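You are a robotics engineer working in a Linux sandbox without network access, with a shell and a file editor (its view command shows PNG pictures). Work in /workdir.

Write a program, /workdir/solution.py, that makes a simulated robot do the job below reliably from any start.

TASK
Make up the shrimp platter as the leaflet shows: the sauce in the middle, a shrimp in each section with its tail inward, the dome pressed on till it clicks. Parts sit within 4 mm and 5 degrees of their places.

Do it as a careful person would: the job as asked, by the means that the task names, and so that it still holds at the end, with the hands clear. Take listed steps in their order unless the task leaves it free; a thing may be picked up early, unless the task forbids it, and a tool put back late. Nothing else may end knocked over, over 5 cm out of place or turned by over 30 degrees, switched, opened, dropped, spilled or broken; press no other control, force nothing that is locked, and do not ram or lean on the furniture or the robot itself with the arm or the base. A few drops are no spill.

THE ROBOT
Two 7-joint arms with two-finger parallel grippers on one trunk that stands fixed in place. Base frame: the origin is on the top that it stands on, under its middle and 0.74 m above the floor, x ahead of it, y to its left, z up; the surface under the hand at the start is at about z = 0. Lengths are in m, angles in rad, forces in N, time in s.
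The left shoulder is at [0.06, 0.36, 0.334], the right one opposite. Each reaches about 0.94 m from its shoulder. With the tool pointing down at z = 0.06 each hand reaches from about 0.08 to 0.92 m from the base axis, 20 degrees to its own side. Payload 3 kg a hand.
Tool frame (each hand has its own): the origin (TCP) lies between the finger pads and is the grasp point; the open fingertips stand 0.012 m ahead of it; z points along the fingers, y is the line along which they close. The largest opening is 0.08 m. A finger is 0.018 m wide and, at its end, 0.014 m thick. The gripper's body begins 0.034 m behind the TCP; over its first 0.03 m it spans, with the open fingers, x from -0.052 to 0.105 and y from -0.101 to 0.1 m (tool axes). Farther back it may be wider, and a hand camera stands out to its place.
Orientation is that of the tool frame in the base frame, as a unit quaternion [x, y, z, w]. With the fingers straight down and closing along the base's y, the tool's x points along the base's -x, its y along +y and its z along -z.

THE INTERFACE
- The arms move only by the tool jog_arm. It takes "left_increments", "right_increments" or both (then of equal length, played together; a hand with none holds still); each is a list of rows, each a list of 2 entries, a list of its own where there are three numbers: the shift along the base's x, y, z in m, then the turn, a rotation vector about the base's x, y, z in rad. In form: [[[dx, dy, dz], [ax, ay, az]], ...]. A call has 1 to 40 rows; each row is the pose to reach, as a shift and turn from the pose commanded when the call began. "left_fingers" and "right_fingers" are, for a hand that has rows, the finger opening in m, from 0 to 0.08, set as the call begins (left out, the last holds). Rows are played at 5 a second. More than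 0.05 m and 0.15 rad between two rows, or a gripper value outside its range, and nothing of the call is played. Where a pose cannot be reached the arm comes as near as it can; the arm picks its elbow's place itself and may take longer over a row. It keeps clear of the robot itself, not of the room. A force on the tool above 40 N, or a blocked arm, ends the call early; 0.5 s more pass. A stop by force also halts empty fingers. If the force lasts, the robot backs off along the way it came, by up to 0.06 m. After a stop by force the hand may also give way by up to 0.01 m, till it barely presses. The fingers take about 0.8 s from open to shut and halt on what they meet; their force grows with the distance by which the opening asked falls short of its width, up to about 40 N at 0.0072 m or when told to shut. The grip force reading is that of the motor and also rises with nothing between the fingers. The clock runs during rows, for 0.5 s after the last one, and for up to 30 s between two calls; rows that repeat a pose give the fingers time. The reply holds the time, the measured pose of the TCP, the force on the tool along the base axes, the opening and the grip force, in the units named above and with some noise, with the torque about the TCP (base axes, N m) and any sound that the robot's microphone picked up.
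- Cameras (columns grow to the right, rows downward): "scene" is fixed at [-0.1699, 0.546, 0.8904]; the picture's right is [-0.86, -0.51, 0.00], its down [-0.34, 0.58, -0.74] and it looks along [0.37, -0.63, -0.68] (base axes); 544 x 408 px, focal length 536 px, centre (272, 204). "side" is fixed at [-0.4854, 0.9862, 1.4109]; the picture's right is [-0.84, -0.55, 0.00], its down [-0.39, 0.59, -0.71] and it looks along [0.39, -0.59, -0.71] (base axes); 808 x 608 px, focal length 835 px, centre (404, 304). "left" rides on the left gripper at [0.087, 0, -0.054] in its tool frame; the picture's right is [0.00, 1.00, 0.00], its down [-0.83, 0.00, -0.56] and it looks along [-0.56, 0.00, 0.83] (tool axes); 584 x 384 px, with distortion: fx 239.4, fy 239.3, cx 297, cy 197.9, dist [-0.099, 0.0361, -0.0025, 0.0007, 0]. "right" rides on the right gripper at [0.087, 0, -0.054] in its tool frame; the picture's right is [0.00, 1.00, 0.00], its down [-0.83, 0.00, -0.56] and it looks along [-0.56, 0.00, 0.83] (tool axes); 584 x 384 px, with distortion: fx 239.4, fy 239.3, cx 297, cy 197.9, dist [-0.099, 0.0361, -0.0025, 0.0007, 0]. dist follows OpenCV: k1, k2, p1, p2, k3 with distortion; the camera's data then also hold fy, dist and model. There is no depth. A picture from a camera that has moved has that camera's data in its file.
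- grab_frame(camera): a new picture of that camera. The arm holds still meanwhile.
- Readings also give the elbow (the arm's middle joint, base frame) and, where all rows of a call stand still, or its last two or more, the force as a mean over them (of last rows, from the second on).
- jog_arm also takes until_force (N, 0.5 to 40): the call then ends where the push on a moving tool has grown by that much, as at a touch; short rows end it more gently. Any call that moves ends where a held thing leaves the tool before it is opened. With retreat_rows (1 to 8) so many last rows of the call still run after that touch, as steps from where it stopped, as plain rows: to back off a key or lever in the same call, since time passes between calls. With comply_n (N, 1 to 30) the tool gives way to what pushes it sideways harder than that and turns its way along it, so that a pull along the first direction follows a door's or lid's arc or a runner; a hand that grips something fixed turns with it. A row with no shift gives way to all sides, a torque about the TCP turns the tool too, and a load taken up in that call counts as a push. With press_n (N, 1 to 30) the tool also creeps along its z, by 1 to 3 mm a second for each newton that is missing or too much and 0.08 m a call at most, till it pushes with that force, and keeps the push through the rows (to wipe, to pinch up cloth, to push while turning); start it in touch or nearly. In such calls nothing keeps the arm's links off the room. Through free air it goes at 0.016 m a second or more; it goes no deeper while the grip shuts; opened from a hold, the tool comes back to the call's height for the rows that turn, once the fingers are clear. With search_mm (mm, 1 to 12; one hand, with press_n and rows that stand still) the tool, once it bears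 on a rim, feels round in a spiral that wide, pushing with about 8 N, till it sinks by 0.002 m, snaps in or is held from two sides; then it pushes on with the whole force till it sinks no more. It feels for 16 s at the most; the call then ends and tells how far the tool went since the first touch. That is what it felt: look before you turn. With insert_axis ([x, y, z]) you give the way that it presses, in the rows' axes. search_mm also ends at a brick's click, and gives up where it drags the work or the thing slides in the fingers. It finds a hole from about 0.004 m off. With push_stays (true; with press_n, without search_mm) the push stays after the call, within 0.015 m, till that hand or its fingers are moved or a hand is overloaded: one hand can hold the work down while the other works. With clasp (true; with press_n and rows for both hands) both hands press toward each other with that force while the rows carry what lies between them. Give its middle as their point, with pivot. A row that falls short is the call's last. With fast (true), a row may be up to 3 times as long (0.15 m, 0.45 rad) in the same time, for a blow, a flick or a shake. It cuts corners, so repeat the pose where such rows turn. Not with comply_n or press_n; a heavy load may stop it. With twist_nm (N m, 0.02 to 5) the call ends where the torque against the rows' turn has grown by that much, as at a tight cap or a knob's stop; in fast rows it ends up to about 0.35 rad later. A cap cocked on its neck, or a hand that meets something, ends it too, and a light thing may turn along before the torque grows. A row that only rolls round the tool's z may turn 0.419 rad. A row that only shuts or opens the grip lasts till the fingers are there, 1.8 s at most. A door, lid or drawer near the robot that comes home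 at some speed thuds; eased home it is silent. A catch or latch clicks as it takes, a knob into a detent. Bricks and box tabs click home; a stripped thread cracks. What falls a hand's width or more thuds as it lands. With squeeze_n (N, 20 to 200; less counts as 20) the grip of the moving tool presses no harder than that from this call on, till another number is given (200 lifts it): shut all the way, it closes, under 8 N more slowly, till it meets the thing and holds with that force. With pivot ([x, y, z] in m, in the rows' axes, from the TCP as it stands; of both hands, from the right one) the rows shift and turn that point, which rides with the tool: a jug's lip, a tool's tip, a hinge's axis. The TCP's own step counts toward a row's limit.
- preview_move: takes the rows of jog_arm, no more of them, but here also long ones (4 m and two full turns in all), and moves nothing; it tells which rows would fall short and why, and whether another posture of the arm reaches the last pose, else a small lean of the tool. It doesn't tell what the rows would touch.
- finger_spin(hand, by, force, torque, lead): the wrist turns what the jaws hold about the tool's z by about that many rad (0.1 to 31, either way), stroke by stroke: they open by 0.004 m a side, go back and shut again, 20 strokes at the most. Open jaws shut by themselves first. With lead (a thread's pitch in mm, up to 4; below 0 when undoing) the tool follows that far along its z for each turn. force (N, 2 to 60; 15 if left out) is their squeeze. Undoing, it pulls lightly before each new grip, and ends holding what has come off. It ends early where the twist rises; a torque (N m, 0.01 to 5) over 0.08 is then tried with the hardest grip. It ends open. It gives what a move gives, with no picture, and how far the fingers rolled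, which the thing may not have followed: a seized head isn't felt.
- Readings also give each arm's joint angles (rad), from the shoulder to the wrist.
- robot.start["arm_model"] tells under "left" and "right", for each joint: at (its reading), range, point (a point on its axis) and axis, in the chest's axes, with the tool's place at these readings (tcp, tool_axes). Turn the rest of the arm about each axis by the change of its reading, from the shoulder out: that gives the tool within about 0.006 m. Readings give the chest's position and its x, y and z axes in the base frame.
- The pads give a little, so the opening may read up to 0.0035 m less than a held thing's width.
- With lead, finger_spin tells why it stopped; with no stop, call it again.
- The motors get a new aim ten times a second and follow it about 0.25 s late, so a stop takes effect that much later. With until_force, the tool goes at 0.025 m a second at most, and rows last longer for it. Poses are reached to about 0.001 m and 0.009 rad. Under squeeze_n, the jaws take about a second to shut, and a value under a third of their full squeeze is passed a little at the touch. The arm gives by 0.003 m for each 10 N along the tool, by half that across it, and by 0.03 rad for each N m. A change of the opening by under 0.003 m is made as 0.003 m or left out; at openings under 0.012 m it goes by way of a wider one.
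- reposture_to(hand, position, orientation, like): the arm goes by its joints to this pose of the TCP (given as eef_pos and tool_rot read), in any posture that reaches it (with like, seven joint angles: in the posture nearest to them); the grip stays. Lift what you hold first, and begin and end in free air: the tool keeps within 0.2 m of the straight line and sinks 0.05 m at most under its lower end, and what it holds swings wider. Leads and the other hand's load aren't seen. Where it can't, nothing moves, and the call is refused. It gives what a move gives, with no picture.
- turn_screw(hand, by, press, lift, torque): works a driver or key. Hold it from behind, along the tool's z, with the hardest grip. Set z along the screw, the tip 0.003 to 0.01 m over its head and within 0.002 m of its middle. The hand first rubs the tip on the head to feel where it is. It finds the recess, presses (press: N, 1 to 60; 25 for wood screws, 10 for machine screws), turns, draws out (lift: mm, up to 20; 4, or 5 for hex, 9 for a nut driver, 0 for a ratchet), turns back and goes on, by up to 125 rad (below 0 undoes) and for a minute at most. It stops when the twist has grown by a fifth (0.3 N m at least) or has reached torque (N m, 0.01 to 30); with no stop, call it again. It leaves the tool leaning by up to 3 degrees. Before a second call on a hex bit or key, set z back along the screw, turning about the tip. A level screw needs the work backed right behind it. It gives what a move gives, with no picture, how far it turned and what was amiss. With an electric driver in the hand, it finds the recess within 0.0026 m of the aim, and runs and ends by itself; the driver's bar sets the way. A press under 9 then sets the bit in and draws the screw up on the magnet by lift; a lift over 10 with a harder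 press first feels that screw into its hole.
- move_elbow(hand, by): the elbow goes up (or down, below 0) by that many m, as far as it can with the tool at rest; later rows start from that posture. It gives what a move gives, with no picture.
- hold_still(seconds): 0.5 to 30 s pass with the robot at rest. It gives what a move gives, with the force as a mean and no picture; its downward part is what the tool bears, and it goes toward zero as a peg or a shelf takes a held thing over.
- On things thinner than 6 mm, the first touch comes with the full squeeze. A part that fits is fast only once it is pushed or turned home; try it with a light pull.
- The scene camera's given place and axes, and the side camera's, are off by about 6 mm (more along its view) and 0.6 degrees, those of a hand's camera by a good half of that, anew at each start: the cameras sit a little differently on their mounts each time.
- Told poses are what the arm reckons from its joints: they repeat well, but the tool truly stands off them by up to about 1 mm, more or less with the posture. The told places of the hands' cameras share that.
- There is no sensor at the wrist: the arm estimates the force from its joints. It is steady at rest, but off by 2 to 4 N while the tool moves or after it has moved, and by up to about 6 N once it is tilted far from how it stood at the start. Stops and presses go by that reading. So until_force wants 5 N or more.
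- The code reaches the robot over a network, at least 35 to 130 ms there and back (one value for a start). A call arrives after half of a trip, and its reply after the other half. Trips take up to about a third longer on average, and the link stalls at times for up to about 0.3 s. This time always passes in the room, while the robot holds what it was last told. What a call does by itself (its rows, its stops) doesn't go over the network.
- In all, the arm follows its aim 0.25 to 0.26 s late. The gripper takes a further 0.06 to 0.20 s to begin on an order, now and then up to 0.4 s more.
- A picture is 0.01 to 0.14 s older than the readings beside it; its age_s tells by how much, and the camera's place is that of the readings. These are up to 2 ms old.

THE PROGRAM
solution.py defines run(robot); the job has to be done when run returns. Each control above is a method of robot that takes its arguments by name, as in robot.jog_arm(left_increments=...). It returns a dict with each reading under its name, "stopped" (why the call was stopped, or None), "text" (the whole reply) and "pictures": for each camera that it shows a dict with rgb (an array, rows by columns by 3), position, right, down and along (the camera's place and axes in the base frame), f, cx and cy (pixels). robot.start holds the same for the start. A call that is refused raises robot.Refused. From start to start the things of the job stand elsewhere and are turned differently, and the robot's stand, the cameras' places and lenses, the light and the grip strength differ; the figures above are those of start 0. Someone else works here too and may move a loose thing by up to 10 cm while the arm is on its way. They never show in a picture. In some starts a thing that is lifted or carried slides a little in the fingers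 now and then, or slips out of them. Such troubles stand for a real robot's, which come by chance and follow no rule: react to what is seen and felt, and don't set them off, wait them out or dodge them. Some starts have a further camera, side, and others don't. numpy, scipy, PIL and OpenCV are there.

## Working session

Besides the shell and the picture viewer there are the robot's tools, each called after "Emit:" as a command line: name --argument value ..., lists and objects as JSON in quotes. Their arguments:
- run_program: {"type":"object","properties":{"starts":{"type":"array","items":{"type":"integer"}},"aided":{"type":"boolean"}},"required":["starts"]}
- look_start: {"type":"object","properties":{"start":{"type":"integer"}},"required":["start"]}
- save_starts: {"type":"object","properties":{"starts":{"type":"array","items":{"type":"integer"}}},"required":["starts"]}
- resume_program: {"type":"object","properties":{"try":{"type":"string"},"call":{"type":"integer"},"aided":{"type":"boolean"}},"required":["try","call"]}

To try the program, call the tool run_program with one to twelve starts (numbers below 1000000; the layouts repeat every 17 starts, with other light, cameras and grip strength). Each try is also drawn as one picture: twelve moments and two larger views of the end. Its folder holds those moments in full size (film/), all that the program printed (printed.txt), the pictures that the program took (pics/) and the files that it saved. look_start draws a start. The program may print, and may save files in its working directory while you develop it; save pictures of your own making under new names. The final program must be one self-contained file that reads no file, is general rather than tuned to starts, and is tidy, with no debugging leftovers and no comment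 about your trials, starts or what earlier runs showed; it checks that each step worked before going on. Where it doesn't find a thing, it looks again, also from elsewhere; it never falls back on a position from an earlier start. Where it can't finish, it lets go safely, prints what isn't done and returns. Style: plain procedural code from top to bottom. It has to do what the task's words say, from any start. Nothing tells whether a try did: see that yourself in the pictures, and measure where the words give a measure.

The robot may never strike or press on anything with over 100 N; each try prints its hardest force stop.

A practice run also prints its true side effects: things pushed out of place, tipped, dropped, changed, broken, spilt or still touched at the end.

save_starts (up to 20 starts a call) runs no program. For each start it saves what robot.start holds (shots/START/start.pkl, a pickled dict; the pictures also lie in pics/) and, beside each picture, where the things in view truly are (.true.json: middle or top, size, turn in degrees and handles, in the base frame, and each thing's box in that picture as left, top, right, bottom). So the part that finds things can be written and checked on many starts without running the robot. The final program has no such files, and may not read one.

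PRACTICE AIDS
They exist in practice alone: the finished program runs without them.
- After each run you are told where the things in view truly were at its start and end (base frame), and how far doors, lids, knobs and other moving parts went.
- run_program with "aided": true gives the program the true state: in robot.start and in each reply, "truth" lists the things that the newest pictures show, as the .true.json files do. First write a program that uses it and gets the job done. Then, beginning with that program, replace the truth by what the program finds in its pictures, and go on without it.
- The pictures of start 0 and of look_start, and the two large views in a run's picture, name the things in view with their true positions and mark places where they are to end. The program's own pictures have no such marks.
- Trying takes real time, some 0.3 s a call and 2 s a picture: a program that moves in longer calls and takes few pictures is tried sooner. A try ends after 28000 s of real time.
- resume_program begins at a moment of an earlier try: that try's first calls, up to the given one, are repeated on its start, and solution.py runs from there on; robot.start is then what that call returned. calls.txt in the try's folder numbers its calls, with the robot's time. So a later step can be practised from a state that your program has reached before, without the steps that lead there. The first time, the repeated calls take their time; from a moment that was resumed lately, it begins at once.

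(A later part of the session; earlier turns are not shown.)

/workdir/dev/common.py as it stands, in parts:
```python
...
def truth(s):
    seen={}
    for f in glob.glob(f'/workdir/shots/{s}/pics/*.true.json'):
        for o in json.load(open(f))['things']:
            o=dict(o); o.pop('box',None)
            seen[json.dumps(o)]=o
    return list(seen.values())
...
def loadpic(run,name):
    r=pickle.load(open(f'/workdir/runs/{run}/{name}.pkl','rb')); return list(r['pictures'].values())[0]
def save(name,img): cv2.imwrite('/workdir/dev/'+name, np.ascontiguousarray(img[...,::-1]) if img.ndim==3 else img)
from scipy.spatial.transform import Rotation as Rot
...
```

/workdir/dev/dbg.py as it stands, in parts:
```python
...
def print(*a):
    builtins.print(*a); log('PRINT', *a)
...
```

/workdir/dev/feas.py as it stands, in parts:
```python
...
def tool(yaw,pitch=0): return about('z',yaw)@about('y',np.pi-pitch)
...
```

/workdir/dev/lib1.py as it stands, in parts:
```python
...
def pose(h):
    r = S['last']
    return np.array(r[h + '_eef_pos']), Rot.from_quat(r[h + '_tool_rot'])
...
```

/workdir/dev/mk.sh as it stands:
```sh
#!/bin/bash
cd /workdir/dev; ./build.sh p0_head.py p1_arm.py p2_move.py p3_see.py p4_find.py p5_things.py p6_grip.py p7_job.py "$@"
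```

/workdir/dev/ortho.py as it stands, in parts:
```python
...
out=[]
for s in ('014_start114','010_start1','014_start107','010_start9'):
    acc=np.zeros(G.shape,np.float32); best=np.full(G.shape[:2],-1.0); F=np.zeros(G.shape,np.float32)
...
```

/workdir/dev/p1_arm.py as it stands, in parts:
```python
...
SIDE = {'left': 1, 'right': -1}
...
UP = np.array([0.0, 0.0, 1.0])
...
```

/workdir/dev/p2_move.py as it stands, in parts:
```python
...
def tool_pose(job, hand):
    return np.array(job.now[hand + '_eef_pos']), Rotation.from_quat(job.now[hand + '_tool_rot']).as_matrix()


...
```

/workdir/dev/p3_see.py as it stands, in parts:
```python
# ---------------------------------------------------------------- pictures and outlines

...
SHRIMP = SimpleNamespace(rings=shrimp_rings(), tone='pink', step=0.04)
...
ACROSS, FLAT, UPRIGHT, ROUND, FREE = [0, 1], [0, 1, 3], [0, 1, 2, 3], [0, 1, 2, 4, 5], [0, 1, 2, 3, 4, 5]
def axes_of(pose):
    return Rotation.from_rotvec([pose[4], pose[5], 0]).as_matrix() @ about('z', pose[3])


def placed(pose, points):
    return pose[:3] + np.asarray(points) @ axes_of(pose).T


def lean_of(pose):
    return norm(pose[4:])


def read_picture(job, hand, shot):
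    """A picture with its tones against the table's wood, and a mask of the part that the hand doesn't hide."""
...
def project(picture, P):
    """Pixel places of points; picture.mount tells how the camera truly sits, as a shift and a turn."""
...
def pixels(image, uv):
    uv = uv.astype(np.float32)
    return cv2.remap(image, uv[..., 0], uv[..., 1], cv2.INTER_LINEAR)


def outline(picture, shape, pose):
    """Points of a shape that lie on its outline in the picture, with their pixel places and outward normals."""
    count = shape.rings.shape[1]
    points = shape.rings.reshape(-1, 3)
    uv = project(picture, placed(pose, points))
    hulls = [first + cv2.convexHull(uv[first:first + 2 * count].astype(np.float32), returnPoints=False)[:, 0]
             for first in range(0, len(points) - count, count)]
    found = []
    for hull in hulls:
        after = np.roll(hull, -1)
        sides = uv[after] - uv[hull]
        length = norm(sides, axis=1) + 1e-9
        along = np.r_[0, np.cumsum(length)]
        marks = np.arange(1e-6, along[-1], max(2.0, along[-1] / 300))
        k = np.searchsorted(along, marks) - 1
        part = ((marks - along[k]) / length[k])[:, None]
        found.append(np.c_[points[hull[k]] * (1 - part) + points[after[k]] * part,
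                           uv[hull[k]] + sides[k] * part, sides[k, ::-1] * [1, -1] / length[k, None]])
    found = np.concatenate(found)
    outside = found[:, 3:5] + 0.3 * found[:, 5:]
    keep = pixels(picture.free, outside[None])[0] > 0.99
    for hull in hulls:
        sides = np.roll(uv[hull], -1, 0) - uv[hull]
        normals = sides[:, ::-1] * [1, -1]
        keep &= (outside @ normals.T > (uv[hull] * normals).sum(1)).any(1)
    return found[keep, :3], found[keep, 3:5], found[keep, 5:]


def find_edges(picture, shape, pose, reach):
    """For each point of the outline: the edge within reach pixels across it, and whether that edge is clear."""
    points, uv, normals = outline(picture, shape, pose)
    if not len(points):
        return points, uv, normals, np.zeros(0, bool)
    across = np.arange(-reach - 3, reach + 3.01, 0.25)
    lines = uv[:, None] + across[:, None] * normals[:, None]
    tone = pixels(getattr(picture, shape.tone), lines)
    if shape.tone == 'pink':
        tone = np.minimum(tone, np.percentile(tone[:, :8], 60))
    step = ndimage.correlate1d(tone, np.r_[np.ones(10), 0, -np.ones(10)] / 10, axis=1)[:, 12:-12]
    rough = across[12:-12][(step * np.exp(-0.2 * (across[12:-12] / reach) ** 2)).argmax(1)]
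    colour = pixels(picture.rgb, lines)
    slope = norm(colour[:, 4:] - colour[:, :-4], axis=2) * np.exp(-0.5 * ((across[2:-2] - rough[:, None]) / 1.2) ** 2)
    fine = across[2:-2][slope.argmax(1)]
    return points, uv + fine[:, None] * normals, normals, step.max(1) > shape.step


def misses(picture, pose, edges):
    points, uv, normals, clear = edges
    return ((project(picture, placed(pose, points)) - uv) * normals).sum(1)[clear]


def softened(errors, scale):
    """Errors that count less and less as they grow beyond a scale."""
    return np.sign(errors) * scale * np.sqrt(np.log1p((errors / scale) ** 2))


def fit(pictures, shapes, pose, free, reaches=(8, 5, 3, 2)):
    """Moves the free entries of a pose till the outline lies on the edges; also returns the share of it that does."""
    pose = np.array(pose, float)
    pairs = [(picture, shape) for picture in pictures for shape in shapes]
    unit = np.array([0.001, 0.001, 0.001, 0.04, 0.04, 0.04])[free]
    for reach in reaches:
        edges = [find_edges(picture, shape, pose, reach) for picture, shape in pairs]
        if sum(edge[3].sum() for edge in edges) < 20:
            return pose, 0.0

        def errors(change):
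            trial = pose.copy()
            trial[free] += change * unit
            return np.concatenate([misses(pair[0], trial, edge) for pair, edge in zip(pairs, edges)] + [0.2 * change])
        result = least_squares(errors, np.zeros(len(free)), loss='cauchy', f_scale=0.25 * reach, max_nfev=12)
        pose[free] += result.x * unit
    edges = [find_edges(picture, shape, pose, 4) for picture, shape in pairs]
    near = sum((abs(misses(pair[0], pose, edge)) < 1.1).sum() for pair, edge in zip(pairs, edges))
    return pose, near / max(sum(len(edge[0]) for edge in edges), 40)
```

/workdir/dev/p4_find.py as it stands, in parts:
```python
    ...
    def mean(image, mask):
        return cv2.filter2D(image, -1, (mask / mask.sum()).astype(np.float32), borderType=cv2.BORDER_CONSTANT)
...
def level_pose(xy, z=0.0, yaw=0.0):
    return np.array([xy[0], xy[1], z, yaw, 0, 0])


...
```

```bash
cd /workdir/runs/015_start0; head -60 log.txt | cut -c1-260
```

```text
[2] survey
[50]  platter pic [6, 7, 8, 9, 10, 11] (0.3565 -0.0101 0.0000 y0.0 l0.0) [0. 0.] share 1.00
[50]  found 8 platter (0.3565 -0.0101 0.0000 y-1.2 l0.0) board [ 358. -309.] [254. 276.] mount [ 0.7 -0.2  6.  -0.2 -4.5  4.8] [-2.9 -1.9  6.2  4.6  1.3  0.8]
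[50] choose sauce cup (0.4840 -0.2160 0.0060 y0.0 l0.0) left (0, 0, 21.5, 80, 76, 54, 0) yaw -10 pitch 0 follow 0.26 cost 0.0 rise 0.0 t 0.6 [ 0.9  0.8  0.   1.5 -0.   0.9  0.8]
[55]  locate sauce cup pic [12] (0.4819 -0.2174 0.0067 y0.0 l0.7) moved 2.6 share 1.00 err [ 2.1  0.5 -1.3] yaw 0.0 tilt 0 
[58]  locate sauce cup pic [13] (0.4823 -0.2173 0.0070 y0.0 l0.7) moved 0.5 share 1.00 err [ 2.5  0.8 -1. ] yaw 0.0 tilt 0 
[61]  feel [-0.2  0.3  0.4] F [ 2.1  1.6 -0.7]
[62]  fingers 50.0 -> 55.3  24 N
[67]  platter pic [14] (0.3566 -0.0105 0.0000 y-1.2 l0.0) [ 0.  -0.4] share 0.92
[67]  in hand pic 14 shift [-1.   1.4 -0.8] turn 0.0 lean 0.4 share 0.98 gap 55.3 | before err [ 1.8 -0.1 -0.8] yaw 0.0 tilt 1 | after err [ 1.7  1.6 -0. ] yaw 0.0 tilt 1
[69]   STOP jog_arm stopped in row 10 (left hand): the force on the tool changed by as much as was asked; the commanded pose now lies on the row's line, as far along as the tool got [] {'until_force': 5}
[69]  feel [ 0.1  0.  -0.7] F [ 3.7  0.3 -1.4]
[70]  fingers 76.0 -> 76.3  0 N
[73]  platter pic [15] (0.3565 -0.0105 0.0000 y-1.2 l0.0) [-0.1  0.1] share 1.00
[73]  locate sauce cup pic [15] (0.3556 -0.0114 0.0063 y45.0 l0.7) moved 1.5 share 1.00 err [ 0.8  1.7 -0.7] yaw 0.0 tilt 0 REL [-0.6 -0.8] 0.0
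[73] choose shrimp (0.4120 -0.3060 0.0050 y140.0 l0.0) left (-3.5, 7, 7, 95, 30, 20, 0) yaw 185 pitch 0 follow 0.26 cost 0.9 rise 1.5 t 0.5 [ 1.1  1.  -0.   1.2  0.   1.   0.5]
[77]  locate shrimp pic [16] (0.4126 -0.3055 0.0075 y139.0 l0.6) moved 2.7 share 0.99 err [ 0.5  0.5 -0.5] yaw -0.0 tilt 0 
[80]  locate shrimp pic [17] (0.4131 -0.3056 0.0068 y138.7 l1.0) moved 0.8 share 0.99 err [ 0.9  0.5 -1.2] yaw -0.3 tilt 0 
[83]  feel [-0.5  0.7  0.8] F [ 2.   0.2 -0.9]
[84]  fingers 16.5 -> 20.2  18 N
[85]   STOP jog_arm stopped in row 6 (left hand): the held thing left the tool; the commanded pose is now the measured one [] {}
[85] PRINT the shrimp has slipped out of the fingers; looking again
[86] survey
[88]  fingers 80.0 -> 79.7  0 N
[134]  platter pic [24, 25, 26, 27, 28, 29] (0.3567 -0.0101 0.0000 y0.0 l0.0) [0. 0.] share 1.00
[134]  locate sauce cup pic [24, 25, 26, 27, 28, 29] (0.3553 -0.0109 0.0077 y0.0 l2.0) moved 2.4 share 1.00  REL [-1.5 -1.4] 0.0
[134]  found 8 platter (0.3567 -0.0101 0.0000 y-1.2 l0.0) board [ 357. -309.] [254. 278.] mount [ 0.7 -0.8  5.9 -1.9 -4.9  4.6] [-3.2 -1.9  6.2  4.4  1.9  1.1]
[134] choose shrimp (0.4140 -0.3060 0.0050 y150.0 l0.0) left (-3.5, 7, 7, 95, 30, 20, 0) yaw 185 pitch 0 follow 0.26 cost 0.9 rise 1.5 t 0.5 [ 1.1  1.   0.   1.2 -0.   1.   0.7]
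[139]  locate shrimp pic [30] (0.4147 -0.3054 0.0071 y144.7 l0.8) moved 2.3 share 0.99 err [ 0.6  0.7 -0.9] yaw -0.3 tilt 0 
[142]  locate shrimp pic [31] (0.4149 -0.3055 0.0071 y144.7 l1.0) moved 0.2 share 0.97 err [ 0.7  0.5 -0.9] yaw -0.3 tilt 0 
[145]  feel [ 0.4  0.1 -0.2] F [ 2.1  2.4 -0.3]
[146]  fingers 16.5 -> 20.2  18 N
[149]  in hand pic 32 shift [ 1.7  0.9 -1.3] turn 7.4 lean 5.0 share 0.76 gap 20.0 | before err [ 1.2 -0.6 -1.1] yaw -2.9 tilt 0 | after err [0.2 1.  0.2] yaw 4.5 tilt 0
[154]  platter pic [33] (0.3569 -0.0110 0.0000 y-1.2 l0.0) [ 0.2 -0.9] share 0.95
[154]  in hand pic 33 shift [-1.  -1.4  0.4] turn -1.6 lean 3.9 share 0.96 gap 20.0 | before err [ 2.  -1.5 -0.3] yaw 5.1 tilt 0 | after err [ 0.9 -0.2 -0.7] yaw 3.5 tilt 0
[156]  feel [ 0.   0.1 -0. ] F [ 1.2  1.  -2.1]
[157]  fingers 26.0 -> 26.0  0 N
[160]  platter pic [34] (0.3569 -0.0109 0.0000 y-1.2 l0.0) [-0.   0.2] share 0.93
[160]  locate shrimp pic [34] (0.4434 -0.0124 0.0077 y-4.9 l0.4) moved 3.5 share 0.94 err [1.4 0.6 0.7] yaw 0.1 tilt 0 REL [0.1 0.4] -3.7
[160] choose shrimp (0.4434 -0.0124 0.0077 y-4.9 l0.4) left (-3.5, 7, 7, 95, 30, 20, 0) yaw 185 pitch 0 follow 0.12 cost 2.8 rise 2.1 t 0.5 [ 0.8  0.4  0.   2.3 -0.   0.5 -2.4]
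[163]  locate shrimp pic [35] (0.4432 -0.0123 0.0076 y-4.7 l0.3) moved 0.2 share 0.98 err [1.3 0.7 0.6] yaw 0.3 tilt 0 REL [-0.1  0.5] -3.5
[166]  locate shrimp pic [36] (0.4434 -0.0127 0.0072 y-5.1 l0.8) moved 0.6 share 0.95 err [1.6 0.3 0.2] yaw -0.1 tilt 0 REL [0.2 0.1] -3.8
[169]   STOP jog_arm stopped in row 13 (left hand): the force on the tool changed by as much as was asked; the commanded pose now lies on the row's line, as far along as the tool got [] {'until_force': 5}
[169]  feel [ 0.3  0.1 -0.2] F [2.6 0.9 0.9]
[170] choose shrimp (0.4434 -0.0127 0.0072 y-5.1 l0.8) left (-3.5, 7, 7, 95, 30, 20, 0) yaw 185 pitch 0 follow 0.00 cost 4.7 rise 2.9 t 0.4 [ 0.7  0.4  0.   2.3  0.   0.5 -2.4]
[173]  locate shrimp pic [37] (0.4440 -0.0125 0.0075 y-4.0 l0.5) moved 0.6 share 0.96 err [1.  0.4 0.5] yaw -0.0 tilt 0 REL [0.7 0.2] -2.8
[176]  locate shrimp pic [38] (0.4436 -0.0126 0.0068 y-4.4 l0.8) moved 0.9 share 0.95 err [ 0.7  0.5 -0.2] yaw -0.4 tilt 0 REL [0.3 0.2] -3.2
[179]   STOP jog_arm stopped in row 12 (left hand): the force on the tool changed by as much as was asked; the commanded pose now lies on the row's line, as far along as the tool got [] {'until_force': 5}
[179]  feel [-0.1  0.4 -0.6] F [1.5 1.5 0.1]
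[180] choose shrimp (0.4436 -0.0126 0.0068 y-4.4 l0.8) right (-3.5, 7, 7, 95, 30, 20, 0) yaw 5 pitch 0 follow 0.00 cost 6.5 rise 3.3 t 0.3 [0.7 0.3 0.  2.3 0.  0.5 0.7]
[188]  locate shrimp pic [39] (0.4400 -0.0122 0.0129 y-3.8 l2.5) moved 7.1 share 0.88 err [-2.9  0.5  5.9] yaw -0.8 tilt 0 REL [-3.2  0.2] -2.5
[191]  locate shrimp pic [40] (0.4409 -0.0122 0.0114 y-4.0 l2.2) moved 1.7 share 0.86 err [-2.1  0.5  4.4] yaw -1.0 tilt 0 REL [-2.4  0.2] -2.7
[194]  feel [ 0.2  0.3 -0.1] F [ 1.  -0.1  2.7]
[195]  fingers 16.5 -> 16.9  0 N
[196]  fingers 13.4 -> 13.7  6 N
[197]   STOP jog_arm stopped in row 1 (right hand): the held thing left the tool; the commanded pose is now the measured one [] {'right_fingers': 0.0103}
[197]  fingers 10.3 -> 9.4  0 N
[198]  fingers 30.0 -> 30.4  0 N
[199] choose shrimp (0.4409 -0.0122 0.0114 y-4.0 l2.2) right (-3.5, 7, 7, 95, 30, 20, 0) yaw 5 pitch 0 follow 0.26 cost 6.0 rise 0.0 t 0.4 [0.7 0.3 0.1 2.4 0.  0.4 0.7]
[202]  locate shrimp pic [41] (0.4424 -0.0134 0.0125 y-7.1 l2.4) moved 2.2 share 0.81 err [-2.6  0.3  5.5] yaw -0.1 tilt 0 REL [-0.9 -1. ] -5.9
```

```bash
cd /workdir/dev; cat > ev.py <<'E'
import pickle,glob,os,time,sys
exec(''.join(open('/workdir/dev/'+f).read() for f in ('p0_head.py','p1_arm.py','p2_move.py','p3_see.py','p4_find.py','p5_things.py','p6_grip.py','p7_job.py')))
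np.set_printoptions(precision=1,suppress=True,linewidth=200)
RUNS=['010_start1','010_start7','010_start16','010_start9','010_start12','010_start6','014_start114','014_start107','014_start2','014_start109']
def newjob(): return SimpleNamespace(mount={h:np.zeros(6) for h in SIDE},wood={},leaflet=None)
def load(job,run,name):
    r=pickle.load(open(f'/workdir/runs/{run}/{name}.pkl','rb')); h=list(r['pictures'])[0]; job.now=r['now']
    if r['pictures'][h]['rgb'].ndim<3: r['pictures'][h]['rgb']=cv2.imdecode(r['pictures'][h]['rgb'],1)
    if 'state' in r: job.__dict__.update(r['state'])
    p=read_picture(job,h,r['pictures'][h]); p.truth=r.get('truth',[]); p.raw=r['pictures'][h]['rgb']; p.name=name; p.hand=h; p.tool=tool_pose(job,h); p.job=job; return p
def pic(run,n): return load(newjob(),run,'p%03d'%n)
def names(run,pre): return sorted(os.path.basename(f)[:-4] for f in glob.glob(f'/workdir/runs/{run}/{pre}.pkl'))
def setup(run):
    job=newjob(); S=[load(job,run,n) for n in 'sl1 sl0 sl2 sr1 sr0 sr2'.split()]
    T=pickle.load(open(f'/workdir/runs/{run}/truth.pkl','rb')); job.g=lambda n:[o for o in T if n in o['name']]
    job.leaflet,job.platter,m=pickle.load(open(f'/workdir/dev/cache_{run}.pkl','rb'))
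    for h in SIDE: job.mount[h][:]=m[h]
    return job,S
def save(name,img): cv2.imwrite('/workdir/dev/'+name,np.ascontiguousarray(img[...,::-1]) if img.ndim==3 else img)
def mosaic(tiles,w,name='m1.png'):
    tiles=list(tiles)+[tiles[0]*0]*(-len(tiles)%w); save(name,np.vstack([np.hstack(tiles[i:i+w]) for i in range(0,len(tiles),w)]))
def true_pose(p,name='cooked',near=None):
    near=p.tool[0] if near is None else near
    o=min([o for o in p.truth if name in o['name']],key=lambda o:norm(np.subtract(o['centre'],near)[:2]))
    return level_pose(o['centre'],o['centre'][2]-o['size'][2]/2,np.radians(o['yaw']))
def overlay(p,shapes,pose,k=3,half=70,reach=3,edges=False):
    im=cv2.resize(p.raw,None,fx=k,fy=k,interpolation=cv2.INTER_CUBIC)
    for sh in shapes:
        pts,uv,n=outline(p,sh,pose)
        for u in uv: cv2.circle(im,tuple(((u+.5)*k).astype(int).tolist()),1,(0,255,0),-1)
        if edges:
            e=find_edges(p,sh,pose,reach)
            for u in e[1][e[3]]: cv2.circle(im,tuple(((u+.5)*k).astype(int).tolist()),1,(255,255,0),-1)
    if half is None: return im
    c=(project(p,pose[:3]+0.01*UP)*k).astype(int); im=np.pad(im,((half*k,)*2,(half*k,)*2,(0,0)))
    return im[c[1]:c[1]+2*half*k,c[0]:c[0]+2*half*k]
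E
python - <<'E'
from ev import *
run='015_start0'; T=[]
for n in (17,32,33,36,39,40):
    p=pic(run,n); pose,sh=fit([p],[SHRIMP],true_pose(p),FREE); T.append(overlay(p,[SHRIMP],pose,k=4,half=70))
mosaic(T,3)
E
sed -n '61,200p' ../runs/015_start0/log.txt | grep -v "platter pic" | cut -c1-200 | head -60
```

```text
[205]  locate shrimp pic [42] (0.4430 -0.0135 0.0108 y-7.7 l2.8) moved 1.8 share 0.52 err [-2.1  0.2  3.8] yaw -0.7 tilt 0 REL [-0.4 -1.1] -6.4
[208]  feel [ 0.1  0.  -0.2] F [0.3 0.  0.9]
[209]  fingers 16.5 -> 16.5  1 N
[210]  fingers 13.4 -> 14.4  4 N
[211]   STOP jog_arm stopped in row 2 (right hand): the held thing left the tool; the commanded pose is now the measured one [] {'right_fingers': 0.0103}
[211]  fingers 10.3 -> 13.1  0 N
[212] PRINT the shrimp has slipped out of the fingers; looking again
[213] survey
[218]  fingers 80.0 -> 80.0  0 N
[230]  fingers 80.0 -> 79.7  0 N
[264]  locate sauce cup pic [49, 50, 51, 52, 53, 54] (0.3549 -0.0106 0.0080 y0.0 l2.3) moved 2.6 share 1.00  REL [-1.6 -1.2] 0.0
[264]  locate shrimp pic [49, 50, 51, 52, 53, 54] (0.4488 -0.0145 0.0113 y-13.7 l13.9) moved 6.9 share 0.32  REL [ 4.5 -1.1] -12.5
[264]  found 8 platter (0.3565 -0.0101 0.0000 y-1.2 l0.0) board [ 357. -309.] [254. 278.] mount [ 0.6 -0.5  5.9 -0.9 -4.5  5.1] [-2.8 -1.5  6.2  6.   0.8  1.9]
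[264] choose shrimp (0.4488 -0.0145 0.0113 y-13.7 l13.9) right (-3.5, 7, 7, 95, 30, 20, 0) yaw 185 pitch 0 follow 0.00 cost 2.4 rise 2.1 t 0.4 [ 1.2  0.3 -0.4  2.4 -0.1  0.3 -2.1]
[272]  locate shrimp pic [55] (0.4505 -0.0133 0.0119 y-11.7 l2.7) moved 2.2 share 0.85 err [2.2 1.9 4.8] yaw 0.3 tilt 0 REL [ 7.3 -1. ] -10.4
[272] choose shrimp (0.4505 -0.0133 0.0119 y-11.7 l2.7) right (-3.5, 7, 7, 95, 30, 20, 0) yaw 185 pitch 0 follow 0.26 cost 0.0 rise 0.0 t 0.3 [ 0.8  0.3 -0.1  2.3 -0.   0.5 -2.2]
[275]  locate shrimp pic [56] (0.4505 -0.0135 0.0104 y-11.7 l2.0) moved 1.4 share 0.74 err [2.4 1.7 3.4] yaw 0.3 tilt 0 REL [ 7.4 -1.1] -10.4
[278]  locate shrimp pic [57] (0.4508 -0.0136 0.0099 y-11.8 l0.3) moved 0.6 share 0.73 err [2.8 1.4 2.9] yaw 0.2 tilt 0 REL [ 7.9 -1.4] -10.6
[281]   STOP jog_arm stopped in row 13 (right hand): the force on the tool changed by as much as was asked; the commanded pose now lies on the row's line, as far along as the tool got [] {'until_force
[281]  feel [ 0.2  0.6 -4.1] F [0.3 0.5 2.7]
[282] choose shrimp (0.4508 -0.0136 0.0099 y-11.8 l0.3) right (-3.5, 7, 7, 95, 30, 20, 0) yaw 185 pitch 0 follow 0.00 cost 1.6 rise 0.2 t 0.2 [ 0.7  0.3  0.   2.3 -0.   0.5 -2.3]
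[285]  locate shrimp pic [58] (0.4512 -0.0132 0.0103 y-12.2 l2.1) moved 0.7 share 0.71 err [2.1 1.  3.3] yaw 0.8 tilt 0 REL [ 8.2 -0.8] -11.0
[288]  locate shrimp pic [59] (0.3923 -0.0064 0.0342 y-10.5 l11.7) moved 64.0 share 0.82 err [-58.3   8.1  27. ] yaw 2.5 tilt 0 REL [-52.4   4.9] -9.3
[288] choose shrimp (0.3923 -0.0064 0.0342 y-10.5 l11.7) left (4, -4, 7, 135, 68, 51, 5.5) yaw 225 pitch -24 follow 0.26 cost 7.5 rise 0.0 t 0.3 [ 2.2  0.6 -1.1  2.5 -0.2  0.3 -1.1]
[298]  locate shrimp pic [60] (0.4506 -0.0149 0.0101 y-13.5 l26.3) moved 63.7 share 0.38 err [-1.4  0.9  2.3] yaw -0.5 tilt 0 REL [ 4.6 -1. ] -12.2
[298] choose shrimp (0.4506 -0.0149 0.0101 y-13.5 l26.3) left (17, -17, 7, 0, 31, 21, 5) yaw -90 pitch 0 follow 0.00 cost 11.5 rise 4.9 t 0.3 [ 0.4  0.4  0.3  2.3  0.   0.5 -1.1]
[303]  locate shrimp pic [61] (0.4511 -0.0130 0.0087 y-13.8 l1.0) moved 2.4 share 0.95 err [2.1 0.8 1.7] yaw -0.8 tilt 0 REL [ 8.2 -1. ] -12.6
[303] choose shrimp (0.4511 -0.0130 0.0087 y-13.8 l1.0) left (-3.5, 7, 7, 95, 30, 20, 0) yaw 185 pitch 0 follow 0.12 cost 1.9 rise 0.7 t 0.3 [ 0.8  0.4 -0.   2.3 -0.   0.5 -2.5]
[307]  locate shrimp pic [62] (0.4503 -0.0139 0.0077 y-13.1 l0.6) moved 1.6 share 0.81 err [1.3 0.  0.7] yaw -0.1 tilt 0 REL [ 7.4 -1.8] -11.9
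[310]  locate shrimp pic [63] (0.4511 -0.0142 0.0084 y-13.2 l1.3) moved 1.1 share 0.65 err [ 2.2 -0.4  1.4] yaw -0.2 tilt 0 REL [ 8.3 -2.2] -12.0
[313]  feel [-0.1 -0.7 -0.7] F [0.  1.8 1.7]
[314]  fingers 16.5 -> 19.8  11 N
[315] PRINT the shrimp has slipped out of the fingers; looking again
[316] survey
[318]  fingers 80.0 -> 79.7  0 N
[332]  fingers 80.0 -> 79.8  0 N
[367]  locate sauce cup pic [70, 71, 72, 73, 74, 75] (0.3558 -0.0110 0.0081 y0.0 l2.1) moved 2.3 share 1.00  REL [-1.6 -1.3] 0.0
[367]  locate shrimp pic [70, 71, 72, 73, 74, 75] (0.4515 -0.0135 0.0118 y-19.8 l13.6) moved 7.0 share 0.35  REL [6.2 0.3] -18.5
[367]  found 8 platter (0.3576 -0.0104 0.0000 y-1.2 l0.0) board [ 358. -309.] [254. 276.] mount [ 0.7 -0.1  5.9  0.2 -4.8  4.2] [-3.  -1.6  6.2  5.1  1.1  0.8]
[367] choose shrimp (0.4515 -0.0135 0.0118 y-19.8 l13.6) right (-3.5, 7, 7, 95, 30, 20, 0) yaw 185 pitch 0 follow 0.00 cost 2.0 rise 1.6 t 0.3 [ 1.2  0.4 -0.4  2.4 -0.1  0.3 -2. ]
[375]  locate shrimp pic [76] (0.4532 -0.0125 0.0119 y-17.7 l2.8) moved 2.0 share 0.78 err [2.  0.7 4.9] yaw 0.3 tilt 0 REL [8.9 0.2] -16.4
[375] choose shrimp (0.4532 -0.0125 0.0119 y-17.7 l2.8) right (-3.5, 7, 7, 95, 30, 20, 0) yaw 185 pitch 0 follow 0.00 cost 0.2 rise 0.0 t 0.3 [ 0.8  0.3 -0.1  2.3 -0.   0.5 -2.1]
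[379]  locate shrimp pic [77] (0.4529 -0.0125 0.0102 y-17.4 l1.6) moved 1.7 share 0.37 err [1.7 0.6 3.2] yaw 0.6 tilt 0 REL [8.7 0. ] -16.1
[379] PRINT no hand can get at the shrimp; looking again
[383] PRINT calls 383 pics 78 time 557 cpu 46
```

View /workdir/dev/m1.png

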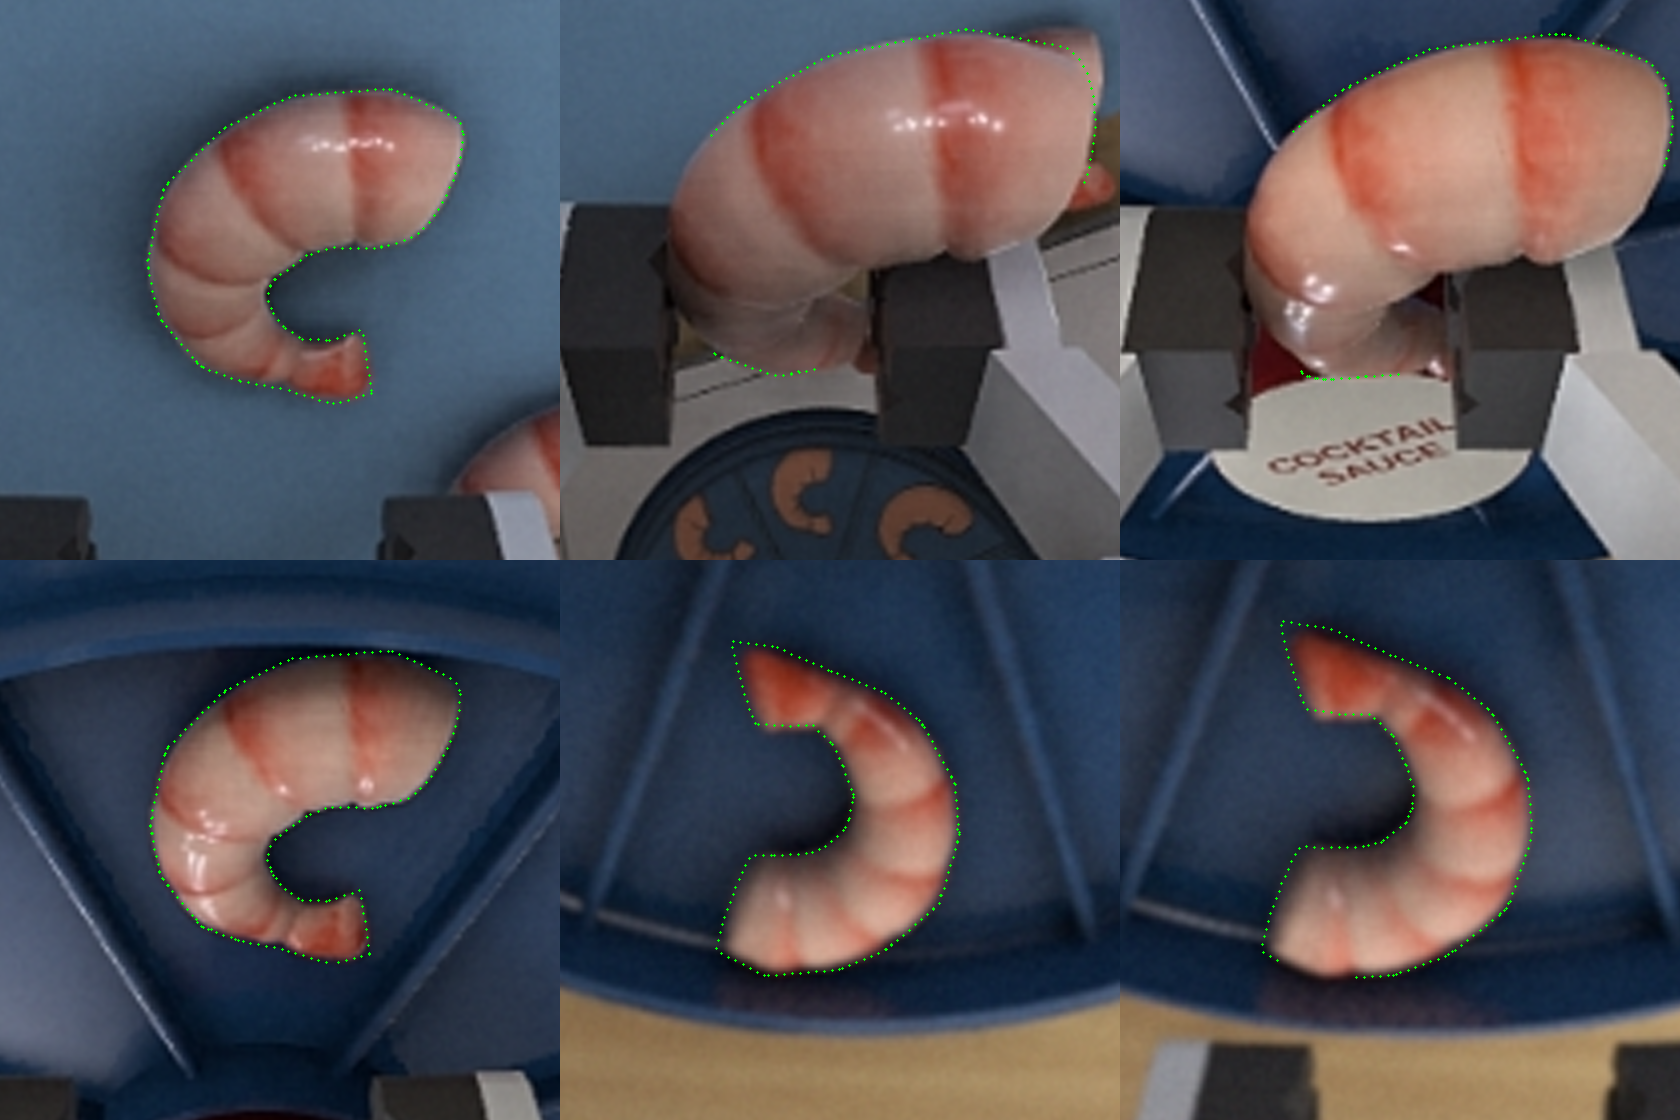

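```bash
cd /workdir/dev; python - <<'E'
s=open('p3_see.py').read()
old=s[s.index('def fit(pictures'):]
new='''def fit(pictures, shapes, pose, free, reaches=(8, 5, 3, 2)):
    """Moves the free entries of a pose till the outline lies on the edges; also returns the share of it that does.

    Blur and shadows make a shrimp look thicker or thinner all round; that swell is found along with its pose.
    """
    pose, swell = np.array(pose, float), 0.0
    pairs = [(picture, shape) for picture in pictures for shape in shapes]
    unit = np.array([0.001, 0.001, 0.001, 0.04, 0.04, 0.04])[free]
    stiffness = np.r_[np.full(len(free), 0.2), 1 if shapes[0] is SHRIMP else 100]
    for reach in reaches:
        edges = [find_edges(picture, shape, pose, reach) for picture, shape in pairs]
        if sum(edge[3].sum() for edge in edges) < 20:
            return pose, 0.0

        def errors(change):
            trial = pose.copy()
            trial[free] += change[:-1] * unit
            off = np.concatenate([misses(pair[0], trial, edge) for pair, edge in zip(pairs, edges)]) + change[-1]
            return np.r_[softened(off, 0.25 * reach), stiffness * change]
        change = least_squares(errors, np.zeros(len(free) + 1), max_nfev=12).x
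        pose[free] += change[:-1] * unit
        swell = change[-1]
    edges = [find_edges(picture, shape, pose, 4) for picture, shape in pairs]
    near = sum((abs(misses(pair[0], pose, edge) + swell) < 1.1).sum() for pair, edge in zip(pairs, edges))
    return pose, near / max(sum(len(edge[0]) for edge in edges), 40)


'''
s=s.replace(old,new); open('p3_see.py','w').write(s)
E
cat > ev6.py <<'E'
import ev
from ev import *
D=[]
for run in RUNS:
    job,S=setup(run)
    for n,o in enumerate(job.g('cooked')):
        if os.path.exists(f'/workdir/runs/{run}/h{n}.pkl') and o['tilt']==0:
            p=load(job,run,f'h{n}'); t=true_pose(p,near=np.array(o['centre']))
            if norm(t[:2]-o['centre'][:2])<0.002: D.append(('wood' if t[2]<0.004 else 'board',p,t))
for n in (34,35,36,37,38,61,62,63): p=pic('015_start0',n); D.append(('platL',p,true_pose(p)))
for n in (39,40,41,42,55,56,57,58,76,77): p=pic('015_start0',n); D.append(('platR',p,true_pose(p)))
def make(width,inward,gamma):
  def find_edges(picture, shape, pose, reach):
    points, uv, normals = outline(picture, shape, pose)
    if not len(points):
        return points, uv, normals, np.zeros(0, bool)
    across = np.arange(-reach - 4, reach + 4.01, 0.25)
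    lines = uv[:, None] + across[:, None] * normals[:, None]
    tone = pixels(getattr(picture, shape.tone), lines)
    if shape.tone == 'pink':
        tone = np.minimum(tone, np.percentile(tone[:, :8], 60))
    step = ndimage.correlate1d(tone, np.r_[np.ones(10), 0, -np.ones(10)] / 10, axis=1)[:, 12:-12]
    k=(step * np.exp(-0.2 * (across[12:-12] / reach) ** 2)).argmax(1)
    rough = across[12:-12][k]
    colour = pixels(picture.rgb, lines)**gamma
    d=colour[:, 4:] - colour[:, :-4]
    if inward==1: d=d-d.mean(2,keepdims=True)*0.8
    slope = norm(d, axis=2) * np.exp(-0.5 * ((across[2:-2] - rough[:, None]) / width) ** 2)
    fine = across[2:-2][slope.argmax(1)]
    return points, uv + fine[:, None] * normals, normals, step.max(1) > shape.step
  return find_edges
np.set_printoptions(precision=2)
for cfg in (None,(1.2,0,1),(2,0,1),(3,0,1),(2,1,1),(3,1,1)):
    if cfg: ev.find_edges=make(*cfg)
    R={}
    for k,p,t in D:
        f,sh=ev.fit([p],[SHRIMP],t,FREE); g,s2=ev.fit([p],[SHRIMP],t,FLAT)
        R.setdefault(k,[]).append([(f-t)[2]*1000,np.degrees(lean_of(f)),sh,((f-t)[:3]@p.tool[1])[0]*1000,((g-t)[:3]@p.tool[1])[0]*1000,np.degrees((g-t)[3]),s2])
    print(cfg)
    for k,v in R.items(): print('  %6s'%k,len(v),np.mean(v,0),np.std(v,0))
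E
python ev6.py
```

```text
None
    wood 23 [ 0.57  1.15  0.93 -0.36 -0.78 -0.26  0.93] [1.33 0.77 0.06 1.33 0.94 0.52 0.06]
   board 36 [ 1.27  0.97  0.98  0.11 -0.74 -0.35  0.98] [0.8  0.58 0.02 0.92 1.1  0.51 0.02]
   platL 8 [ 0.88  0.73  0.91  1.41  0.82 -0.09  0.91] [0.67 0.38 0.08 0.6  0.27 0.27 0.08]
   platR 10 [-0.31  1.51  0.87 -0.47 -0.14 -0.74  0.87] [0.61 0.66 0.06 1.18 0.79 0.4  0.06]
(1.2, 0, 1)
    wood 23 [ 0.58  1.21  0.93 -0.36 -0.78 -0.26  0.93] [1.34 0.84 0.06 1.4  0.94 0.54 0.05]
   board 36 [ 1.27  0.99  0.98  0.11 -0.75 -0.35  0.98] [0.78 0.6  0.01 0.94 1.1  0.53 0.02]
   platL 8 [ 0.8   0.67  0.91  1.33  0.83 -0.08  0.91] [0.57 0.31 0.08 0.48 0.27 0.27 0.07]
   platR 10 [-0.24  1.47  0.87 -0.43 -0.16 -0.79  0.87] [0.61 0.76 0.06 1.15 0.8  0.43 0.06]
(2, 0, 1)
    wood 23 [ 0.96  1.35  0.92 -0.11 -0.82 -0.41  0.92] [1.24 0.67 0.07 1.19 0.97 0.48 0.07]
   board 36 [ 1.47  1.19  0.98  0.23 -0.76 -0.47  0.98] [0.84 0.66 0.01 0.96 1.12 0.49 0.02]
   platL 8 [ 1.19  0.52  0.88  1.65  0.88 -0.23  0.9 ] [0.55 0.46 0.07 0.49 0.28 0.24 0.07]
   platR 10 [ 0.17  1.1   0.89 -0.07 -0.15 -0.83  0.89] [0.42 0.35 0.07 0.93 0.84 0.36 0.07]
(3, 0, 1)
    wood 23 [ 1.08  1.39  0.88 -0.06 -0.84 -0.55  0.87] [1.2  0.63 0.07 1.15 1.01 0.45 0.07]
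   board 36 [ 1.59  1.36  0.97  0.29 -0.77 -0.55  0.97] [0.95 0.69 0.02 1.09 1.14 0.5  0.02]
   platL 8 [ 1.41  0.57  0.87  1.81  0.9  -0.34  0.87] [0.8  0.35 0.06 0.56 0.28 0.21 0.05]
   platR 10 [ 0.32  0.73  0.89  0.04 -0.12 -0.88  0.89] [0.33 0.39 0.08 0.97 0.85 0.32 0.08]
(2, 1, 1)
    wood 23 [ 1.07  1.44  0.95 -0.04 -0.8  -0.16  0.95] [1.42 1.05 0.03 1.56 0.9  0.51 0.03]
   board 36 [ 1.38  1.03  0.99  0.14 -0.78 -0.42  0.98] [0.77 0.6  0.01 0.9  1.11 0.51 0.01]
   platL 8 [ 0.78  0.74  0.92  1.31  0.81 -0.11  0.92] [0.6  0.41 0.08 0.51 0.25 0.22 0.08]
   platR 10 [ 0.01  1.01  0.89 -0.21 -0.16 -0.84  0.89] [0.48 0.48 0.07 0.93 0.84 0.43 0.07]
(3, 1, 1)
    wood 23 [ 1.33  1.65  0.94  0.13 -0.82 -0.17  0.93] [1.48 1.11 0.03 1.63 0.92 0.54 0.03]
   board 36 [ 1.5   1.08  0.99  0.2  -0.8  -0.48  0.98] [0.83 0.61 0.01 0.96 1.12 0.5  0.02]
   platL 8 [ 1.01  0.56  0.9   1.47  0.83 -0.25  0.91] [0.57 0.51 0.08 0.53 0.25 0.23 0.08]
   platR 10 [ 0.29  0.6   0.89  0.02 -0.14 -0.87  0.9 ] [0.47 0.27 0.07 0.85 0.83 0.36 0.08]
```

```bash
cd /workdir/dev; python - <<'E'
s=open('p3_see.py').read()
old=s[s.index('    across = np.arange(-reach - 3'):s.index('    fine = across')]
new='''    across = np.arange(-reach - 4, reach + 4.01, 0.25)
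    lines = uv[:, None] + across[:, None] * normals[:, None]
    tone = pixels(getattr(picture, shape.tone), lines)
    if shape.tone == 'pink':
        tone = np.minimum(tone, np.percentile(tone[:, :8], 60))
    step = ndimage.correlate1d(tone, np.r_[np.ones(10), 0, -np.ones(10)] / 10, axis=1)[:, 12:-12]
    rough = across[12:-12][(step * np.exp(-0.2 * (across[12:-12] / reach) ** 2)).argmax(1)]
    colour = pixels(picture.rgb, lines)
    if shape.tone == 'pink':
        colour -= 0.8 * colour.mean(2, keepdims=True)
    slope = norm(colour[:, 4:] - colour[:, :-4], axis=2) * np.exp(-0.5 * ((across[2:-2] - rough[:, None]) / 1.7) ** 2)
'''
s=s.replace(old,new); open('p3_see.py','w').write(s)
E
cat > ba.py <<'E'
import ev,re
from ev import *
import scipy.sparse as sp
src=open('p3_see.py').read()
exec(src[src.index('def outline'):src.index('def find_edges')].replace('def outline','def outline2').replace("sides[k, ::-1] * [1, -1] / length[k, None]])","sides[k, ::-1] * [1, -1] / length[k, None], hull[k], after[k], part])").replace("found[:, 5:]","found[:, 5:7]").replace("return found[keep, :3], found[keep, 3:5], found[keep, 5:]","return found[keep]"))
cuts=np.array(eval(re.search(r'cuts = np.array\((.*?)\) / (\d+)',src,re.S).group(1)))*1000/int(re.search(r'cuts = np.array\((.*?)\) / (\d+)',src,re.S).group(2))
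def rings(c):
    c=c/1000; inner, outer = c[:, None, [0, 1, 4]], c[:, None, [2, 3, 4]]; angle = np.linspace(0, 2 * np.pi, 24, endpoint=False)[:, None]
    return (inner + outer) / 2 + (outer - inner) / 2 * np.cos(angle) + c[:, 5, None, None] * np.sin(angle) * UP
B=np.stack([rings(np.eye(72)[i].reshape(12,6)).reshape(-1,3) for i in range(72)],-1)
D=[]
for run in RUNS:
    job,S=setup(run)
    for n,o in enumerate(job.g('cooked')):
        if os.path.exists(f'/workdir/runs/{run}/h{n}.pkl') and o['tilt']==0:
            p=load(job,run,f'h{n}'); t=true_pose(p,near=np.array(o['centre']))
            if norm(t[:2]-o['centre'][:2])<0.002: D.append((p,t,0))
    # other flat shrimps seen from other angles
    for nm in names(run,'h?'):
        p=load(job,run,nm)
        for o in p.truth:
            if 'cooked' in o['name'] and o['tilt']==0 and 0.04<norm(o['centre'][:2]-p.tool[0][:2]) and norm(o['centre']-p.position)<0.2:
                t=true_pose(p,near=np.array(o['centre']))
                if fit([p],[SHRIMP],t,FLAT,(3,2))[1]>0.85: D.append((p,t,0))
for a in sys.argv[1:]:
    run,ns=a.split(':')
    for n in ns.split(','): p=pic(run,int(n)); D.append((p,true_pose(p),1))
print(len(D)); c=cuts.copy(); X=np.zeros((len(D),7))
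for it in range(6):
    SHRIMP.rings=rings(c); H=np.zeros((72,72)); g=np.zeros(72); keep=[]; rms=[]
    for i,(p,t,inhand) in enumerate(D):
        u=np.array([.001,.001,.001,np.radians(1),np.radians(1),np.radians(1)]); pose=t+X[i,:6]*u
        f=outline2(p,SHRIMP,pose); e=find_edges(p,SHRIMP,pose,4 if it<2 else 2); ok=e[3]; f=f[ok]
        r=misses(p,pose,e)+X[i,6]; n=e[2][ok]; P=placed(pose,f[:,:3]); J3=np.stack([((project(p,P+1e-5*a)-project(p,P))*n).sum(1)/1e-5 for a in np.eye(3)],1)
        dP=B[f[:,7].astype(int)]*(1-f[:,9,None,None])+B[f[:,8].astype(int)]*f[:,9,None,None]
        Jc=np.einsum('ni,nik->nk',J3@axes_of(pose),dP)
        Jx=np.c_[np.stack([(misses(p,pose+u*a*.01,e)-misses(p,pose,e))/.01 for a in np.eye(6)],1),np.ones(len(r))]
        w=1/(1+(r/.5)**2)*0.25; pr=np.diag(1/np.array([.8,.8,.8,.35,.2+inhand,.2+inhand,.5])**2)
        A=Jx.T@(w[:,None]*Jx)+pr; C=Jx.T@(w[:,None]*Jc); gx=Jx.T@(w*r)+pr@X[i]
        H+=Jc.T@(w[:,None]*Jc)-C.T@np.linalg.solve(A,C); g+=Jc.T@(w*r)-C.T@np.linalg.solve(A,gx); keep.append((A,C,gx)); rms.append(np.median(abs(r)))
    d=-np.linalg.solve(H+np.eye(72)*1.0,g+1.0*(c-cuts).ravel()); c=c+d.reshape(12,6)
    for i,(A,C,gx) in enumerate(keep): X[i]-=np.linalg.solve(A,gx+C@d)
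    print(it,np.mean(rms),np.round(X.mean(0),2).tolist(),np.round(X.std(0),2).tolist())
print(c-cuts); r=rings(c).reshape(-1,3)*1000; print(r.min(0),r.max(0)); print(np.round(c,1).tolist())
E
python ba.py 015_start0:17,31,32,33,34,36,38,39,40,55,56
```

```text
165
0 1.4323710233855893 [-0.06, -0.15, 0.02, 0.0, -0.0, 0.01, 0.01] [0.35, 0.34, 0.19, 0.03, 0.02, 0.06, 0.11]
1 0.6284519796953816 [-0.08, -0.22, 0.02, 0.0, -0.0, 0.01, 0.01] [0.48, 0.47, 0.27, 0.04, 0.03, 0.09, 0.14]
2 0.3582683469315714 [-0.09, -0.24, 0.03, 0.0, -0.0, 0.01, 0.01] [0.53, 0.53, 0.3, 0.04, 0.05, 0.1, 0.14]
3 0.2977070571513556 [-0.09, -0.25, 0.03, 0.0, -0.0, 0.01, 0.01] [0.56, 0.55, 0.31, 0.04, 0.05, 0.1, 0.14]
4 0.2746061798327613 [-0.09, -0.26, 0.03, 0.0, 0.0, 0.01, 0.01] [0.57, 0.57, 0.32, 0.04, 0.06, 0.1, 0.15]
5 0.25907741290981307 [-0.09, -0.26, 0.03, 0.0, 0.0, 0.01, 0.01] [0.58, 0.57, 0.32, 0.04, 0.06, 0.1, 0.15]
[[ 0.7  0.5  0.5  0.3  0.5  0. ]
 [ 0.8  0.1  0.4  0.4  0.4 -0. ]
 [ 1.1 -0.4  0.6 -0.   0.7 -0.3]
 [ 0.9  0.4  0.4  0.3  0.8 -0.4]
 [ 0.7  0.6  0.1  0.3  0.6 -0.1]
 [ 0.   0.7  0.1  0.2  0.5 -0.1]
 [ 0.4  0.4  0.4 -0.1  0.6 -0.2]
 [ 0.1  0.3  0.7  0.1  0.6 -0.2]
 [ 0.4  0.4  1.   0.2  0.6 -0.2]
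 [ 0.5  0.2  0.6 -0.3  0.5 -0.3]
 [ 0.6 -0.1  0.8 -0.5  0.7 -0.2]
 [ 0.2  0.4  1.1  0.5  0.6 -0.3]]
[-27.8 -19.4  -1. ] [28.3 18.5 17.4]
[[8.4, -13.5, 24.8, -19.4, 7.4, 7.9], [7.7, -11.2, 28.3, -10.4, 8.2, 9.2], [7.4, -6.1, 26.0, 2.0, 8.2, 8.8], [5.9, -3.1, 20.5, 10.3, 8.1, 8.5], [1.3, 0.8, 10.8, 17.2, 7.7, 8.4], [-2.3, 1.8, -1.0, 18.5, 7.0, 7.5], [-6.0, 1.8, -9.2, 16.6, 6.4, 6.6], [-10.9, -0.1, -18.1, 10.8, 5.7, 5.8], [-14.1, -2.0, -21.6, 5.1, 4.6, 4.7], [-16.5, -5.3, -24.6, -3.4, 4.0, 3.4], [-15.5, -9.4, -27.8, -12.1, 4.2, 2.4], [-14.7, -13.9, -27.0, -17.5, 2.2, 0.9]]
```

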